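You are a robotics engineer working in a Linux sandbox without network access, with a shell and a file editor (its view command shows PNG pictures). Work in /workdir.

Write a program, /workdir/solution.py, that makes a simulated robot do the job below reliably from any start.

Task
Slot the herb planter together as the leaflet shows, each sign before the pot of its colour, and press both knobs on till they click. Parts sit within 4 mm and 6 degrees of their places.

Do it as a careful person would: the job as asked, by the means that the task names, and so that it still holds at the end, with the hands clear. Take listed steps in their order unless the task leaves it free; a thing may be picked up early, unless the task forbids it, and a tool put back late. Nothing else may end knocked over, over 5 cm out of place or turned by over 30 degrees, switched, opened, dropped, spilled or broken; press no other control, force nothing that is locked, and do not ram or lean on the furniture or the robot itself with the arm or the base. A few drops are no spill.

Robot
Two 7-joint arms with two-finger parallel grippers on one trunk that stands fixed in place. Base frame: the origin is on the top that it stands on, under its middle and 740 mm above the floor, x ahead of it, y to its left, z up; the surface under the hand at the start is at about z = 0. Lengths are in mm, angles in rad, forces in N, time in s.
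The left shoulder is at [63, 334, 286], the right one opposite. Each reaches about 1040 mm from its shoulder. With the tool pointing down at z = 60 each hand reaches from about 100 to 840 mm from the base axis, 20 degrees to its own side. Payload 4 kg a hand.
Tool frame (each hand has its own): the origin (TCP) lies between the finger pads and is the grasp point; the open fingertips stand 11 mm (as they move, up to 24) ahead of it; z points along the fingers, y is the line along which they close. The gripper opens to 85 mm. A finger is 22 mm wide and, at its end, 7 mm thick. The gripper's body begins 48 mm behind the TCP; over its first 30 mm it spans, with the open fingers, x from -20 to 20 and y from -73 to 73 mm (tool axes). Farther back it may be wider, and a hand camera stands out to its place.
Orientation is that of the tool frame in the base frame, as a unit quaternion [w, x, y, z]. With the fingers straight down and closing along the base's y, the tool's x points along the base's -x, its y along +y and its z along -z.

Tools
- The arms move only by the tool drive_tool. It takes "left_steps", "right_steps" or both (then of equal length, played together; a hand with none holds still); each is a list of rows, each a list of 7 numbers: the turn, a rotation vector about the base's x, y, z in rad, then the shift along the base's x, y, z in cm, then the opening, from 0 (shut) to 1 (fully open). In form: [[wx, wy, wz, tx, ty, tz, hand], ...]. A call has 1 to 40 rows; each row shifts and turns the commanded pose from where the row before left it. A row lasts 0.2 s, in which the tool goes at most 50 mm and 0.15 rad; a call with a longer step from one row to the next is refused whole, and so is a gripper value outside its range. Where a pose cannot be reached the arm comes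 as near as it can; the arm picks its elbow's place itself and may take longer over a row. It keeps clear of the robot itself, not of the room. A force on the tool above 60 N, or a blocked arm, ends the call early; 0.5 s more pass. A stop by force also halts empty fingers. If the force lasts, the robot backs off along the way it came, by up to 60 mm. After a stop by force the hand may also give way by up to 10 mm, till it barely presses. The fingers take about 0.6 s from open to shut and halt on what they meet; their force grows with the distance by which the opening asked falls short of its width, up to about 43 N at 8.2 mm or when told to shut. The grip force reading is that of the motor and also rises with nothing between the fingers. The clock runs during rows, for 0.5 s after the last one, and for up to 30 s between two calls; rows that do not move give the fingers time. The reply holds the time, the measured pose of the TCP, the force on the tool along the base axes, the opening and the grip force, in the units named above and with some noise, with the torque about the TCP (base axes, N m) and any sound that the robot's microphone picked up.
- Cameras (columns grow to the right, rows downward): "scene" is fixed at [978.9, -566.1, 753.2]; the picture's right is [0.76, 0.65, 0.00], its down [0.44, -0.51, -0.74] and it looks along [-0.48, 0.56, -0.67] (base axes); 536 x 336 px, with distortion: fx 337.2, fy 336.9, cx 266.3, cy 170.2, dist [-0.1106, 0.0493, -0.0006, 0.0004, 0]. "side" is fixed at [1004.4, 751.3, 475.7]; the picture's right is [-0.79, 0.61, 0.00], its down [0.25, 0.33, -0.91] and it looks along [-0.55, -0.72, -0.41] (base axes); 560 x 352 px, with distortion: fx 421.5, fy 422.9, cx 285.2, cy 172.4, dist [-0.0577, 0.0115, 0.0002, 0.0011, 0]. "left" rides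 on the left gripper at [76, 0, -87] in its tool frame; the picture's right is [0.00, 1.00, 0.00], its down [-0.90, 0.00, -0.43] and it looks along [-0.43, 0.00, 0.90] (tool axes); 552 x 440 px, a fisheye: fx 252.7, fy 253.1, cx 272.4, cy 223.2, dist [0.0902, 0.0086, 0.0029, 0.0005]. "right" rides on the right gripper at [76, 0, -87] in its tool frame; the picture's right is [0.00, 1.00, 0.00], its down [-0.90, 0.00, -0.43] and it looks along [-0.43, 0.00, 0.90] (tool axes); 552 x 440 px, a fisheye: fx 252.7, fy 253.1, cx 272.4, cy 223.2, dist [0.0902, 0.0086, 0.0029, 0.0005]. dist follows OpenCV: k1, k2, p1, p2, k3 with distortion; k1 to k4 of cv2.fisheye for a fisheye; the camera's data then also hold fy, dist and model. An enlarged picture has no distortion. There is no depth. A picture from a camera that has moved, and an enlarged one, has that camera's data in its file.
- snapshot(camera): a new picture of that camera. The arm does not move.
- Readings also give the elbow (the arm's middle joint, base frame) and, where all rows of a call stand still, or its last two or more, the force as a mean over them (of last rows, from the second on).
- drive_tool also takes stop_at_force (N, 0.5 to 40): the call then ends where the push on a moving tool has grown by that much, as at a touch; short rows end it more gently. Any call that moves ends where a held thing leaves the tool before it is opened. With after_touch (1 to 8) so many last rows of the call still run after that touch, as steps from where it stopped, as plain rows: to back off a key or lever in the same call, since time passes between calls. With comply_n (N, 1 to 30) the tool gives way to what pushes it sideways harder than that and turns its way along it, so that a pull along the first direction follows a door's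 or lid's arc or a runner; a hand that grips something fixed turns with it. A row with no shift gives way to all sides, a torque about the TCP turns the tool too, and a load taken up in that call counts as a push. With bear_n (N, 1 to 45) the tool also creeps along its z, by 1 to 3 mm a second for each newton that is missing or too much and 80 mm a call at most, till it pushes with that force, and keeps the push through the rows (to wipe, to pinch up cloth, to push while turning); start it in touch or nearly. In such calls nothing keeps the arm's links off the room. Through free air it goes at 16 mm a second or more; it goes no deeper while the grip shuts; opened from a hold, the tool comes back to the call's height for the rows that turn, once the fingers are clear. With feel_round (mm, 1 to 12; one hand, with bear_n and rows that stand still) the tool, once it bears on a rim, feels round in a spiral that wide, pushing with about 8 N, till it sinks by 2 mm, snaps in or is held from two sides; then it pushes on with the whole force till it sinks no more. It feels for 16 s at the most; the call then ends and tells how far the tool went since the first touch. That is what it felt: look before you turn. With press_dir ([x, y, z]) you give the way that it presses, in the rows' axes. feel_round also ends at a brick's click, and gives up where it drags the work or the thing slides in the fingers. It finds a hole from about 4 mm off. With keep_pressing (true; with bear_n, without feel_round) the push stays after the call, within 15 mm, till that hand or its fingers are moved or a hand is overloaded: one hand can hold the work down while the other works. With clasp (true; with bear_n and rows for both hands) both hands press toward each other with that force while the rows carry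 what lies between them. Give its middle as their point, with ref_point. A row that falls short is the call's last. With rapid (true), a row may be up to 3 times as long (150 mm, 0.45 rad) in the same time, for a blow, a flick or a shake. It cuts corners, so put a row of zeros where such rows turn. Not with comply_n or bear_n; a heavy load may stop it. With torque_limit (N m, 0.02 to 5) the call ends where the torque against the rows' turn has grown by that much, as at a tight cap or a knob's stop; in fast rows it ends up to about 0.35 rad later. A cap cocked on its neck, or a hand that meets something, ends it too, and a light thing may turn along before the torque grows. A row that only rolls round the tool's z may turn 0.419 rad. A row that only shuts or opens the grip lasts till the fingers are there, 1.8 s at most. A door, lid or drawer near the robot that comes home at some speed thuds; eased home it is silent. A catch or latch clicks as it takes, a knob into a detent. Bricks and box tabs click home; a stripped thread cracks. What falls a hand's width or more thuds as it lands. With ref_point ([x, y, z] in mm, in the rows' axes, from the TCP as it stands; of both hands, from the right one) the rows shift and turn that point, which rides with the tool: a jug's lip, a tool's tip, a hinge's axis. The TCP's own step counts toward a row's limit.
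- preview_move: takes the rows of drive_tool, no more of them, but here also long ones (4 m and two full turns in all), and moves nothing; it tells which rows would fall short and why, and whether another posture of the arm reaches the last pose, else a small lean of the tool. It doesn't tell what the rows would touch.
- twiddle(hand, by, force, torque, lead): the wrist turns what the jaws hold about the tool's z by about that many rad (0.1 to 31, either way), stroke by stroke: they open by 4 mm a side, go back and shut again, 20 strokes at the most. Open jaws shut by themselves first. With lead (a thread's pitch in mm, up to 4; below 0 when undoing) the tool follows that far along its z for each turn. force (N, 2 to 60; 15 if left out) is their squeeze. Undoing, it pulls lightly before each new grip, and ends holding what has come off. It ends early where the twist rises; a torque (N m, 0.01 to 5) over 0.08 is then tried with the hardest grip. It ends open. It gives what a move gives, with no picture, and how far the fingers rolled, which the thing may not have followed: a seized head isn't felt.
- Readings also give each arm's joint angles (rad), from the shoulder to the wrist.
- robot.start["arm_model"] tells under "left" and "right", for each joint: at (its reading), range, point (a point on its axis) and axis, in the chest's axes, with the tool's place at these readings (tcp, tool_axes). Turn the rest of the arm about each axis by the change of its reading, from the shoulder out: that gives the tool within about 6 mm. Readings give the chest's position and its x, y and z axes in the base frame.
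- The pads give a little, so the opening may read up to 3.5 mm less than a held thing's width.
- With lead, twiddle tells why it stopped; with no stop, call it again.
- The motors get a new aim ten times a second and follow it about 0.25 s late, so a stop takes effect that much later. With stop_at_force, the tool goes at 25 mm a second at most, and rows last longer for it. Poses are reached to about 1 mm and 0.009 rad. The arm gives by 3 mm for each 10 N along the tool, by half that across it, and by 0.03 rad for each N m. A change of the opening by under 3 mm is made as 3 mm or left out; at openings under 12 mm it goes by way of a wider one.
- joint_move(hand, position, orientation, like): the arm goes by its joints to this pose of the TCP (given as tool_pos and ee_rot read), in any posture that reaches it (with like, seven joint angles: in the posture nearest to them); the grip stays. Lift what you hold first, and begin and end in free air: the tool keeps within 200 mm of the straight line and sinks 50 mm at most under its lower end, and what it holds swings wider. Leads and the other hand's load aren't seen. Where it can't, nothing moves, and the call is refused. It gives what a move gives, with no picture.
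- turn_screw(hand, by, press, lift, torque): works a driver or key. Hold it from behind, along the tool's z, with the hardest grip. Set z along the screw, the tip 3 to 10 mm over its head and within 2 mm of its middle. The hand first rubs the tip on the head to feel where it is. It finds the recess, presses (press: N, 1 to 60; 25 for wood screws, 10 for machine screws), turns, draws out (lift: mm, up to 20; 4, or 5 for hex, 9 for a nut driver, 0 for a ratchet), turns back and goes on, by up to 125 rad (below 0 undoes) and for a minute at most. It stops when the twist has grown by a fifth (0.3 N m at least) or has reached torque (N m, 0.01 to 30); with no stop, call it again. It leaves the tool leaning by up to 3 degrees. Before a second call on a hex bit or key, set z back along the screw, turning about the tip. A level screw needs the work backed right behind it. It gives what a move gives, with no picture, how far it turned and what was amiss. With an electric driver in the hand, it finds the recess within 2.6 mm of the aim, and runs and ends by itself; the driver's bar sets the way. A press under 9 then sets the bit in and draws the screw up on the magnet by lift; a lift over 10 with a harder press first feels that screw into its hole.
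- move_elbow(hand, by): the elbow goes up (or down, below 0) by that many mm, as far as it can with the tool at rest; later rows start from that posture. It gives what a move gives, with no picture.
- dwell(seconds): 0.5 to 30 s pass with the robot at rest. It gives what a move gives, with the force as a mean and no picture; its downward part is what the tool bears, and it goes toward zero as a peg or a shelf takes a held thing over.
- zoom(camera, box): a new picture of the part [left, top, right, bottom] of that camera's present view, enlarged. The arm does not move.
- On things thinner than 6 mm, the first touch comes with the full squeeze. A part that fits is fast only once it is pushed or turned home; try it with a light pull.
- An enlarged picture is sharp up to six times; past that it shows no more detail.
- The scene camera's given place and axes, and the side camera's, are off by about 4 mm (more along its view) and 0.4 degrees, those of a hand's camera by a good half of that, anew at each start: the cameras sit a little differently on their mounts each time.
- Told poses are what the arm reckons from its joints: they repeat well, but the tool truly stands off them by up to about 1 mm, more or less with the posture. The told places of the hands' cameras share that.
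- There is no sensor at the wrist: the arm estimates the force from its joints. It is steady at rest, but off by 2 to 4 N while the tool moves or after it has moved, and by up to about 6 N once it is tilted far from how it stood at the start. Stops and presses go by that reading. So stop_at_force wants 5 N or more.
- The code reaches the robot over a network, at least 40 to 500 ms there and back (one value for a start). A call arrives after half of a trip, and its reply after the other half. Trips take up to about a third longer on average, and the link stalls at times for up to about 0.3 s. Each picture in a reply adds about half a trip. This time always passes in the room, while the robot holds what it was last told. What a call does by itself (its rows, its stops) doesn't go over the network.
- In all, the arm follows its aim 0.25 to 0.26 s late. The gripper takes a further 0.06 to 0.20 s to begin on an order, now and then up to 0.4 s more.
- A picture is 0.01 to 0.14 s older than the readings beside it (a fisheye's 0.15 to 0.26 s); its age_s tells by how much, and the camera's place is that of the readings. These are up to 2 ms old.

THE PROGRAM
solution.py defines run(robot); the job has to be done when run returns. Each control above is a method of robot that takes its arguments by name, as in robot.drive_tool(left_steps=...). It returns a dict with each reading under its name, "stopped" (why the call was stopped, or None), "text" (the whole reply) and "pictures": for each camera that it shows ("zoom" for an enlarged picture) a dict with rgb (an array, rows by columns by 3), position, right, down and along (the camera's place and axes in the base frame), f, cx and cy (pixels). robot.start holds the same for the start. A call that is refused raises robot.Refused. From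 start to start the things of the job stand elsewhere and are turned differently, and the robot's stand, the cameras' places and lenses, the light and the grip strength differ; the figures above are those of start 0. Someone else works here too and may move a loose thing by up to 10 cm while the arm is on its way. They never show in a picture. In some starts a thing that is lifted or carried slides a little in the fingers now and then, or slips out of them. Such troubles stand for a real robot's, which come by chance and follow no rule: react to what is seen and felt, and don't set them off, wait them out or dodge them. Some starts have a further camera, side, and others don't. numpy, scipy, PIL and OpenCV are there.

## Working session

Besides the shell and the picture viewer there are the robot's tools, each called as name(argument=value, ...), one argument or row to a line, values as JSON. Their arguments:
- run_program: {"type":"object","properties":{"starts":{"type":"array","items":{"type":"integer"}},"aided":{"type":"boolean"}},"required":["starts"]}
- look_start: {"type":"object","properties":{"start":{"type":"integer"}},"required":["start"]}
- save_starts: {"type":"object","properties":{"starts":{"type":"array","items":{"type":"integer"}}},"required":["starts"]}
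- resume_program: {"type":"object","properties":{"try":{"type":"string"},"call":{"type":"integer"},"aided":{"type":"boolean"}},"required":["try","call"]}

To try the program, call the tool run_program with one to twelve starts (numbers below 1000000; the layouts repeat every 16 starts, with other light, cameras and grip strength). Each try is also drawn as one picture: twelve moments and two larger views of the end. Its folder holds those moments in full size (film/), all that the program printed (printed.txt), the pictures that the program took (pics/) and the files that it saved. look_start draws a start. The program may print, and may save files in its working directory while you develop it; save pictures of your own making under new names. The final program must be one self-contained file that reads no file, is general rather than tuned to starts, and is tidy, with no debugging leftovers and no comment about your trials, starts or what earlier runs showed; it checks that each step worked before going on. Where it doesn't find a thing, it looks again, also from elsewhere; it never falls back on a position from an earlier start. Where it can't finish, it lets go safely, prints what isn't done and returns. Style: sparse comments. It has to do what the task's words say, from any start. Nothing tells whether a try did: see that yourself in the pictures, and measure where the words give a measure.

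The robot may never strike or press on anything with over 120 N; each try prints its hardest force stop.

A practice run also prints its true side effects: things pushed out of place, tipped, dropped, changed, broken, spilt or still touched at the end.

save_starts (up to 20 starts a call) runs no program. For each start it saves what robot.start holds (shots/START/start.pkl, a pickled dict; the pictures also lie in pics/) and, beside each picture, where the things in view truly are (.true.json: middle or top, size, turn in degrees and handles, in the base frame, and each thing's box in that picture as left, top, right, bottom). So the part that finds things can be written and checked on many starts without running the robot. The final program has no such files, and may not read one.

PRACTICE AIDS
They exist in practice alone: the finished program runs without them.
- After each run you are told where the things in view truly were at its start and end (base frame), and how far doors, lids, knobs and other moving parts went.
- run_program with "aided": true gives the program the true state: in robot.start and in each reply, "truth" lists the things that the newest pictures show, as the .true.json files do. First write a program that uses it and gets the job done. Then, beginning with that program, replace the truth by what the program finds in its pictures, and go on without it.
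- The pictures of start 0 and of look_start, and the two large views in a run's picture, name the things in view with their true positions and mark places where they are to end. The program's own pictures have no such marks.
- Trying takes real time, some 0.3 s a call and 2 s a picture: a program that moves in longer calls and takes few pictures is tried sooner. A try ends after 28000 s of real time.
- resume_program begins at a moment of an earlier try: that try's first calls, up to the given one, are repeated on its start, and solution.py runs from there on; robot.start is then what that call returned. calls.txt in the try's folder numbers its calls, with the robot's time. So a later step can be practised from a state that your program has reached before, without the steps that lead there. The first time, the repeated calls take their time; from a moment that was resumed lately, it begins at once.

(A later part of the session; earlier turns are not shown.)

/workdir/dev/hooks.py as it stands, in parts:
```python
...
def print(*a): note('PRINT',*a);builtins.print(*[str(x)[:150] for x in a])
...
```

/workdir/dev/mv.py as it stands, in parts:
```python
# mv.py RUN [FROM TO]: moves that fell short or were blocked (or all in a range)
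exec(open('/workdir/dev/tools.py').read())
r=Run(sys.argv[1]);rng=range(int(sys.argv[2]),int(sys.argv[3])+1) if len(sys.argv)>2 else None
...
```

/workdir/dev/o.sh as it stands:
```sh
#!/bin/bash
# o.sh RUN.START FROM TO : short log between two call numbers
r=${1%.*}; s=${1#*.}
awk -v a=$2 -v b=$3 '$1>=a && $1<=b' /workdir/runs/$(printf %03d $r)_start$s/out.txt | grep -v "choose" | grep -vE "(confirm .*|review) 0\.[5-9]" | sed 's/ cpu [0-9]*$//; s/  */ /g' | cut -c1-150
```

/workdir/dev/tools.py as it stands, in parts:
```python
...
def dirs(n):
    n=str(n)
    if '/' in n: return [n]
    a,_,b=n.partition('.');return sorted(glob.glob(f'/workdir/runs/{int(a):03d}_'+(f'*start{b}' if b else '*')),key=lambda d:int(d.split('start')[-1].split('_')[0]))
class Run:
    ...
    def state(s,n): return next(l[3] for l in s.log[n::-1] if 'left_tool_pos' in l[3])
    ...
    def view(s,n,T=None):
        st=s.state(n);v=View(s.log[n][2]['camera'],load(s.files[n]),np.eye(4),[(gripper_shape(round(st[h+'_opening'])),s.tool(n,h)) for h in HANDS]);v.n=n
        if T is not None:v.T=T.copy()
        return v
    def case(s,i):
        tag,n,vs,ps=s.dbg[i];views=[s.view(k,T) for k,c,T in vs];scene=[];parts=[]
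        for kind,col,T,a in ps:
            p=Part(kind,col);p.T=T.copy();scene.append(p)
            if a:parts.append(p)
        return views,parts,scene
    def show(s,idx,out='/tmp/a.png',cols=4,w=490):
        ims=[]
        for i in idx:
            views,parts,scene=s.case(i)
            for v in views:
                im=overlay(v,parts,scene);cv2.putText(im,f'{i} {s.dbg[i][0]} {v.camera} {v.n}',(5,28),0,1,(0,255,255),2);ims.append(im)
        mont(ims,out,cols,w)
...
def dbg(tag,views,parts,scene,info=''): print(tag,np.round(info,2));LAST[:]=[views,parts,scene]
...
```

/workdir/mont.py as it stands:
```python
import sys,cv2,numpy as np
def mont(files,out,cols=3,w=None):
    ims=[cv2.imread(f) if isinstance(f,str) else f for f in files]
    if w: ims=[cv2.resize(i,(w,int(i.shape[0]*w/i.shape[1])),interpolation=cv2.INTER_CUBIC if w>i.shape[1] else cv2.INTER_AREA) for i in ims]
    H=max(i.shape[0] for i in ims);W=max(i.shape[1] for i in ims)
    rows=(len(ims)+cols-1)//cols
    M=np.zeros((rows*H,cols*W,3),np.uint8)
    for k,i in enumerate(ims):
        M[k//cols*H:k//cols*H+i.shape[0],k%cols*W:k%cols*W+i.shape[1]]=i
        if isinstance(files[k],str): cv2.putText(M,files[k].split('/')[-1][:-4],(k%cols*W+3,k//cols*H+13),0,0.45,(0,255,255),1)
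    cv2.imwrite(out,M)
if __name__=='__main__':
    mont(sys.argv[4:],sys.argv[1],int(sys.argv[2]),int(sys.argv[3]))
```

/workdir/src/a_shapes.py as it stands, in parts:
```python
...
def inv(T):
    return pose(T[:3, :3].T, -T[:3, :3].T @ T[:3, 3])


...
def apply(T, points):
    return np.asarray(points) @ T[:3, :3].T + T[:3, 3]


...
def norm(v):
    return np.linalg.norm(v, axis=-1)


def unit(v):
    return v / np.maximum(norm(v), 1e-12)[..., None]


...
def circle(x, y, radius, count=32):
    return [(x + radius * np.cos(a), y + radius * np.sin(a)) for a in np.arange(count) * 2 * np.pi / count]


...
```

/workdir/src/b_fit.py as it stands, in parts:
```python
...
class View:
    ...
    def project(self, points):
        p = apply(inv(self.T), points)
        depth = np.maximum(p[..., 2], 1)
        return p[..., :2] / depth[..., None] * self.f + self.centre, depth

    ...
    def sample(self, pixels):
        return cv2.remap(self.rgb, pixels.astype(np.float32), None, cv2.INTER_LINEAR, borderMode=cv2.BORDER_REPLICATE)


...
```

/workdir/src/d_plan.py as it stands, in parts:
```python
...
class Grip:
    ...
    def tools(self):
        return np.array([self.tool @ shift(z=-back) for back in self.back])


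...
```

```bash
cd /workdir && cat > /tmp/k.py <<'E'
exec(open('dev/tools.py').read())
ims=[]
for rn,idx in (('16.14',[156,157,148,133]),('13.0',None),('13.5',None),('13.8',None),('16.3',None)):
    r=Run(rn)
    if idx is None: idx=[i for i,d in enumerate(r.dbg) if d[0]=='confirm knob'][:2]
    for i in idx:
        views,parts,scene=r.case(i);p=parts[0]
        v=min(views,key=lambda v:norm(v.eye-p.middle))
        c=v.project(p.middle)[0];s=v.f/norm(v.eye-p.middle)*22
        M=np.array([[s/100,0,c[0]-s],[0,s/100,c[1]-s]])
        im=cv2.warpAffine(v.rgb[...,::-1],M,(200,200),flags=cv2.INTER_CUBIC|cv2.WARP_INVERSE_MAP)
        im=np.ascontiguousarray((255*(im/255).clip(0,1)**.6).astype('u1'));cv2.putText(im,f'{rn}:{i}',(3,14),0,.5,(0,255,255));ims.append(im)
mont(ims,'/tmp/a.png',6,260)
E
python3 /tmp/k.py
```

```text
(no output)
```

View /tmp/a.png

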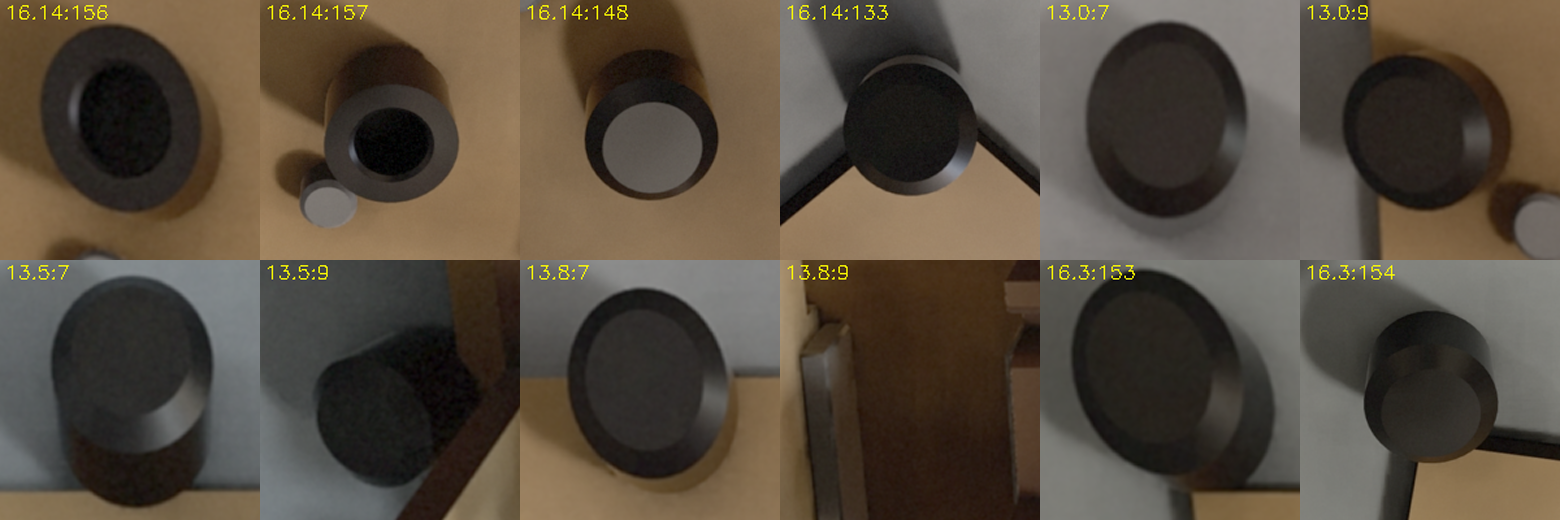

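```bash
cd /workdir && cat > /tmp/k.py <<'E'
exec(open('dev/tools.py').read())
def ratio(view,knob):
    up=unit(apply(inv(knob.T),view.eye)-knob.shape.middle)[2]
    rings=np.array([[(x,y,16*(up>0)) for x,y in circle(0,0,r)] for r in (3,9.3)])
    middle,rim=view.sample(view.project(apply(knob.T,rings))[0]).mean(2)
    return up,np.median(middle),np.quantile(rim,.25)
for d in dirs(13)+dirs(14)+dirs(16):
    r=Run(d);out=[]
    for i in [i for i,x in enumerate(r.dbg) if x[0] in('confirm knob','held knob')][:12]:
        views,parts,scene=r.case(i);p=parts[0]
        if p.T is None: continue
        v=min(views,key=lambda v:norm(v.eye-p.middle))
        c=p.middle;t=min((t for t in r.state(r.dbg[i][1])['truth'] if 'knob' in t['name']),key=lambda t:norm(c-t['centre']))
        if norm(c-t['centre'])>8: continue
        u,a,b=ratio(v,p);out.append(f"{r.dbg[i][0][0]}{t.get('tilt')}:{u:.1f}:{a:.0f}/{b:.0f}")
    print(d[-11:],*out)
E
python3 /tmp/k.py
```

```text
/013_start0 c0:1.0:14/7 c0:1.0:9/4 c0:0.9:10/10 h0:0.8:3/1 h1:0.8:4/1 h1:0.8:5/1 c0:0.9:16/8 h0:0.8:4/1 h0:0.8:5/1 h3:0.8:5/0
/013_start1 c17:0.9:20/14 c0:1.0:20/9 c17:0.9:18/13 h17:0.9:3/1 h1:0.9:4/1 h2:0.9:3/1 h2:0.9:3/1 c0:0.9:27/11 h0:0.8:5/1 h1:0.8:7/1 h2:0.8:8/1 h2:0.8:8/0
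/013_start2 c0:1.0:12/3 c0:0.9:10/5 c0:0.9:13/7 h0:0.8:4/1 h0:0.8:5/2 h1:0.8:4/1 c0:0.9:11/6 h0:0.8:4/2 h1:0.8:3/1 h1:0.8:3/1
/013_start3 c0:0.9:8/4
/013_start5 c18:0.9:13/10 c18:-0.8:6/5 c18:-0.9:6/5 c18:0.6:9/5 c17:0.9:13/10 h17:0.9:2/1 h3:0.9:2/1 h3:0.9:2/1 h3:0.9:3/1
/013_start8 c0:1.0:14/6 c17:0.8:19/14 c0:0.9:17/11 h0:0.8:5/1 h1:0.8:15/1 h1:0.8:17/2 h1:0.8:15/1 c17:0.9:14/6 h17:0.9:7/1 h2:0.9:3/1
013_start10 c0:1.0:14/7 c17:0.7:9/4 c0:0.9:24/9 h0:0.8:5/0 h0:0.8:7/1 h0:0.8:7/1 c17:0.9:17/6 h18:0.9:13/1 h0:0.9:3/1 h3:0.9:3/0 h3:0.9:2/1
013_start11 c0:0.9:11/4 c25:0.7:6/5 c0:0.9:15/7 h0:0.8:4/1 h0:0.8:2/0 h2:0.8:3/0 c25:1.0:4/3 h25:0.9:2/1 h0:0.9:2/0 h1:0.9:1/0
/014_start4 c0:1.0:14/6 c0:1.0:17/10 h0:0.9:3/1 c0:1.0:26/7 c0:0.9:14/9 h0:0.9:3/1 h2:0.9:3/1 h1:0.9:3/1 h1:0.9:3/1 c0:0.9:18/11 c0:0.9:21/15
/014_start6
/014_start7 c0:-0.9:10/8 c0:0.8:5/5 c0:0.9:35/4 h0:0.9:22/1 h3:0.9:2/1 h1:0.9:2/1
/014_start9
014_start12
014_start13
014_start14
014_start15
/016_start0 c0:1.0:14/7 c0:0.9:12/10 h0:0.8:3/1 c0:0.8:46/12 c0:0.9:49/15 h0:0.8:50/1 h1:0.8:41/2 h1:0.8:37/1 c0:1.0:12/6 c0:0.9:16/8 c90:0.4:2/6 c90:0.5:3/4
/016_start1
/016_start2 c0:1.0:14/5 c0:0.9:10/6 h0:0.8:3/1 h0:0.8:4/2 h1:0.8:4/2 c0:0.9:9/5 c0:0.9:12/6 h0:0.8:3/2 h1:0.8:4/1 h1:0.8:3/1
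/016_start3 c0:0.9:9/5 c0:0.9:12/7 c90:-0.2:3/9 c90:0.4:9/5 h90:0.6:6/3 c90:0.8:3/3 h90:0.9:4/0 h1:0.9:19/1 h1:0.9:20/1 h1:0.9:17/1
/016_start6 c21:0.8:24/17 c21:1.0:11/8 c0:1.0:14/7 c0:1.0:14/5 c0:0.9:25/7 h0:0.9:10/1 h1:0.9:5/1 h0:0.9:4/1
016_start12 c0:1.0:16/6 c0:0.9:16/10 h0:0.8:4/1 c0:1.0:21/8 c0:0.9:14/8 h0:0.8:5/1 h1:0.8:5/1 h1:0.8:6/1 c0:1.0:14/6 c0:0.9:37/10 h0:0.8:26/2 c0:1.0:20/7
016_start14 c26:0.8:9/8 c26:1.0:5/4 h28:0.9:4/1 c0:1.0:11/4 c0:0.9:41/5 h0:0.9:48/1 h1:0.9:2/1 h1:0.9:2/1 c180:1.0:3/10 c180:0.9:0/16 h180:0.8:1/2 h179:0.8:0/2
016_start15
```

```bash
cd /workdir
cat dev/mv.py; python3 dev/mv.py 16.2 | cut -c1-220 | head -20; grep -n "PRINT" runs/016_start1/out.txt | cut -c1-120 | head -40
```

```text
# mv.py RUN [FROM TO]: moves that fell short or were blocked (or all in a range)
exec(open('/workdir/dev/tools.py').read())
r=Run(sys.argv[1]);rng=range(int(sys.argv[2]),int(sys.argv[3])+1) if len(sys.argv)>2 else None
for n,name,k,s in r.log:
    if name not in('drive_tool','joint_move','move_elbow'):continue
    h=k.get('hand') or ('left' if 'left_steps' in k else 'right');bad='out of reach' in s['text'] or 'blocked' in (s['stopped'] or '')
    if (n in rng) if rng else bad:
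        T=r.tool(n,h);t=s['text'];why=t[t.index('can: ')+5:][:75].split('\n')[0] if 'can: ' in t else (s['stopped'] or '')[:50]
        print(n,name[:5],h[0],len(k.get(h+'_steps',[])),T[:3,3].round(),T[:3,2].round(1),'yaw',round(np.degrees(yaw_of(T))),'q',np.round(s[h+'_joint angles'],1),'el',np.round(s[h+'_elbow']),why.replace('(1 is at the shoulder)',''))
202 drive l 19 [519. 340. 165.] [-0.1 -0.4 -0.9] yaw -82 q [-0.8  0.9 -1.   1.6  0.3  1.1  1.3] el [264. 574. 562.] stopped in row 16 (left hand): the arm was blocked
264 drive l 19 [505. 360. 170.] [-0.1 -0.4 -0.9] yaw -83 q [-0.9  0.8 -1.   1.6  0.3  1.1  1.4] el [245. 572. 576.] stopped in row 16 (left hand): the arm was blocked
908 drive r 26 [ 683. -100.  299.] [-0.2  0.4 -0.9] yaw -107 q [ 0.1  1.2  0.5  0.  -1.   2.  -2.2] el [ 442. -281.  455.] row 18 (row 18: joint 4, 6 at its end ; short by 5.0 
975 drive r 26 [ 708. -135.  245.] [-0.2  0.8 -0.6] yaw -93 q [-0.1  1.3  0.3  0.  -1.2  2.  -1.9] el [ 470. -356.  377.] row 20 (row 20: joint 4 at its end ; short by 6.0 mm 
978 drive r 7 [ 707. -143.  250.] [-0.2  0.8 -0.6] yaw -94 q [-0.1  1.3  0.3  0.  -1.3  2.  -1.9] el [ 469. -361.  379.] row 3 (row 3: joint 4 at its end ; short by 11.0 mm a
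1056 move_ l 0 [492. 331. 320.] [-0. -0. -1.] yaw 0 q [-0.2  0.3 -0.3  1.5  0.1  1.4 -0.1] el [184. 359. 687.] row 1
29:61 PRINT TEST DROP panel 35 [431. 381. 172.] opening 6.0
30:61 PRINT panel: test drop
104:178 PRINT TEST DROP rail 55 [ 443. -281.   94.] opening 0.0
105:178 PRINT rail: test drop
143:234 PRINT rail: the rail lay where the fingers could not take it
259:392 PRINT TEST DROP rail 60 [ 405. -282.   98.] opening 0.0
260:392 PRINT rail: test drop
361:540 PRINT rail: the left hand did not get where it was sent
470:690 PRINT rail: the rail does not sit in its place
546:794 PRINT rail: the rail lay where the fingers could not take it
584:851 PRINT rail: the rail lay where the fingers could not take it
622:908 PRINT rail: the rail lay where the fingers could not take it
740:1063 PRINT rail: the rail is not where it was
889:1270 PRINT rail: the right hand did not get where it was sent
920:1322 PRINT rail: the right hand did not get where it was sent
952:1378 PRINT rail: the right hand did not get where it was sent
983:1430 PRINT rail: the right hand did not get where it was sent
1014:1484 PRINT rail: the right hand did not get where it was sent
1045:1536 PRINT rail: the right hand did not get where it was sent
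1076:1589 PRINT rail: the right hand did not get where it was sent
1107:1642 PRINT rail: the right hand did not get where it was sent
1138:1696 PRINT rail: the right hand did not get where it was sent
1139:1696 PRINT Stopping: the rail could not be put in
1146:1712 PRINT Not done: panel, rail, rail, deck, green pot, orange pot, purple pot, green sign, orange sign, purple si
```

```bash
cd /workdir && python3 dev/mv.py 16.2 190 202 | cut -c1-200; echo; python3 dev/mv.py 16.2 895 980 | cut -c1-200 | grep -E "^(90[0-9]|97[0-9]) "; echo; python3 dev/mv.py 16.1 | cut -c1-220 | head -6; dev/o.sh 16.1 640 700
```

```text
190 drive l 2 [580. 189. 290.] [-0.  0. -1.] yaw 0 q [-0.   0.6 -0.6  1.1  0.3  1.5 -0.5] el [306. 340. 627.] 
199 drive r 8 [ 491. -330.  320.] [-0.  0. -1.] yaw 0 q [ 0.4  0.3  0.6  1.5 -0.2  1.4  0.2] el [ 186. -282.  684.] 
200 drive r 2 [ 491. -330.  320.] [-0. -0. -1.] yaw 0 q [ 0.4  0.3  0.6  1.5 -0.2  1.4  0.2] el [ 186. -282.  684.] 
202 drive l 19 [519. 340. 165.] [-0.1 -0.4 -0.9] yaw -82 q [-0.8  0.9 -1.   1.6  0.3  1.1  1.3] el [264. 574. 562.] stopped in row 16 (left hand): the arm was blocked

900 drive l 7 [ 528. -113.  104.] [-0.  0. -1.] yaw -103 q [ 0.5  1.1 -0.9  0.9  0.8  1.4  0.7] el [402. 168. 470.] 
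907 drive l 25 [682.  48. 175.] [ 0.7 -0.5 -0.4] yaw -143 q [-0.4  1.1 -1.1  2.   2.8  0.7 -0. ] el [410. 482. 464.] 
908 drive r 26 [ 683. -100.  299.] [-0.2  0.4 -0.9] yaw -107 q [ 0.1  1.2  0.5  0.  -1.   2.  -2.2] el [ 442. -281.  455.] row 18 (row 18: joint 4, 6 at its end ; short by 5.0 
974 drive l 37 [666.  34. 183.] [ 0.9 -0.1 -0.5] yaw -144 q [ 1.1  0.8  0.6  1.9  2.7  0.4 -1. ] el [208.  72. 583.] 
975 drive r 26 [ 708. -135.  245.] [-0.2  0.8 -0.6] yaw -93 q [-0.1  1.3  0.3  0.  -1.2  2.  -1.9] el [ 470. -356.  377.] row 20 (row 20: joint 4 at its end ; short by 6.0 mm 
977 drive l 7 [665.  34. 234.] [ 0.9 -0.1 -0.5] yaw -144 q [ 1.1  0.7  0.7  1.9  2.7  0.3 -0.9] el [181.  91. 610.] 
978 drive r 7 [ 707. -143.  250.] [-0.2  0.8 -0.6] yaw -94 q [-0.1  1.3  0.3  0.  -1.3  2.  -1.9] el [ 469. -361.  379.] row 3 (row 3: joint 4 at its end ; short by 11.0 mm a

540 drive l 10 [641.  84. 149.] [-0.5 -0.7 -0.5] yaw -37 q [ 0.   1.5 -0.4  0.  -0.5  2.1  0.3] el [480. 317. 305.] row 7 (row 7: joint 4, 6 at its end ; short by 5.0 mm
542 drive l 7 [642.  87. 151.] [-0.5 -0.7 -0.5] yaw -37 q [ 0.   1.5 -0.4  0.  -0.5  2.1  0.3] el [480. 320. 307.] row 2 (row 2: joint 4, 6 at its end ; short by 6.0 mm
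1270 drive r 25 [ 644. -133.  317.] [-0.2  0.4 -0.9] yaw -103 q [ 0.1  1.1 -0.1  0.2 -0.4  2.1 -2.1] el [ 423. -290.  495.] row 18 (row 18: joint 6 at its end ; short by 8.0 mm 
1322 drive r 27 [ 658. -152.  252.] [-0.3  0.5 -0.8] yaw -110 q [-0.   1.2 -0.7  0.2  0.   2.  -2.2] el [ 457. -347.  426.] row 20 (row 20: joint 6 at its end ; short by 4.0 mm 
1325 drive r 7 [ 659. -154.  254.] [-0.3  0.5 -0.8] yaw -110 q [-0.   1.3 -0.7  0.1  0.   2.1 -2.2] el [ 459. -342.  420.] row 2 (row 2: joint 6 at its end ; short by 7.0 mm an
1332 move_ r 0 [ 489. -331.  321.] [-0.  0. -1.] yaw 0 q [-0.2  0.3 -0.3  1.5  0.1  1.4 -0.1] el [ 181. -360.  688.] row 1
640 [178] confirm rail 0.2 err [268.44 660.2 -14.78] yaw -5.7 tilt 29.6/68
643 [179] loose rail 0.19 err [ -13.85 -298.62 0.41] yaw 88.0 tilt 7.6/68
645 [180] confirm rail 0.21 err [ -13.85 -298.62 0.41] yaw 88.0 tilt 7.6/68
648 [181] loose rail 0.13 err [ 116.79 -292.86 6.4 ] yaw 85.0 tilt 0.7/68
656 [183] loose rail 0.33 err [-114.84 359.53 29.99] yaw -3.8 tilt 17.2/68
659 [184] confirm rail 0.38 err [-114.84 359.53 29.99] yaw -3.8 tilt 17.2/68
662 [185] loose rail 0.37 err [-132.62 352.53 14.07] yaw -9.2 tilt 12.8/68
665 [186] confirm rail 0.46 err [-136.09 357.03 8.13] yaw -11.8 tilt 4.3/68
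665 == rail 482.6 False
674 [187] held rail 0.87 err [-1.05 0.92 -0.42] yaw 0.6 tilt 0.2/0
674 planter [0.72 0.59 0.81] [1075. 422. 928.]
674 [188] gauge rail [0.73 0.67 0.06 0.23 0.9 0.92] err [-1.07 0.84 0.14] yaw 0.6 tilt 0.1/0
680 [189] held rail 0.86 err [-1.81 1.3 -0.3 ] yaw 0.6 tilt 0.2/0
680 planter [0.7 0.58 0.82] [962. 325. 914.]
680 [190] gauge rail [0.73 0.68 0.02 0.3 0.9 0.88] err [-1.87 1.2 -0.19] yaw 0.6 tilt 0.2/0
681 lined up 1 [0.28 0.27]
682 in True early 0.0 short 0.1 tilt 0.1 [-0.5 -0.9 4.8]
687 planter [0.64 0.51 0.76] [947. 346. 832.]
690 [191] seated rail [ 0.52 -0.47 -3.44 0.9 -5.66 0.18 0. ] err [-0.13 -0.46 0.4 ] yaw 0.6 tilt 5.6/0
690 PRINT rail: the rail does not sit in its place
690 == rail 511.2 True
```

```bash
cd /workdir && cat > /tmp/k.py <<'E'
exec(open('dev/tools.py').read())
r=Run('16.1');r.show([142,186,51],'/tmp/a.png',4,400)
E
python3 /tmp/k.py; cat dev/seek.py
```

```text
# seek.py SEEDS run:idx ... : repeats a logged search offline
exec(open('/workdir/dev/tools.py').read())
def note(*a):pass
R=[]
def dbg(tag,v,p,s,info=''):R.append(info)
for c in sys.argv[2:]:
    n,i=c.split(':');i=int(i);r=Run(n);out=''
    for seed in range(int(sys.argv[1])):
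        j,p,v=job_at(r,i);t=time.time()
        tr=[t for t in r.state(r.dbg[i][1])['truth'] if p.kind in t['name'] and 'board' not in t['name']]
        others=[q.middle for q in j.known([p]) if q.kind==p.kind]+[np.ones(3)*1e4]
        tr=max(tr,key=lambda t:norm(np.array(others)-t['centre']).min())
        centre=np.array(tr['centre'])+RANDOM.uniform(-60,60,3) if norm(p.middle-tr['centre'])<60 else p.middle
        R.clear();ok=j.seek(p,centre)
        out+=f" | {int(ok)} {np.round(R,2)} e{norm(apply(p.T,(0,0,p.shape.hi[2]/2))-tr['centre']):.0f} t{angle(p.T[:3,2],Z):.0f}/{tr['tilt']}"
    print(c,p.kind,out,round(time.time()-t),flush=True)
```

View /tmp/a.png

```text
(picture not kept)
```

```bash
cd /workdir && git status 2>/dev/null | head -2; mkdir -p old/src_v3 && cp -n src/*.py old/src_v3/ && diff -rq src old/src_v3; grep -n "def seek" -A3 src/e_bench.py | head; grep -c "bore" src/*.py
```

```text
170:    def seek(self, part, centre):
171-        """Looks round a place for a part that may lie in any way; tells whether it is there."""
172-        shape, scene, relief = part.shape, self.known([part]), self.relief([part, self.held])
173-        views = self.look(centre * (1, 1, 0) + 130 * CORNERS + 30 * Z, shape.radius / 2 + 20)
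src/a_shapes.py:0
src/b_fit.py:0
src/c_rig.py:0
src/d_plan.py:0
src/e_bench.py:0
src/f_job.py:0
```

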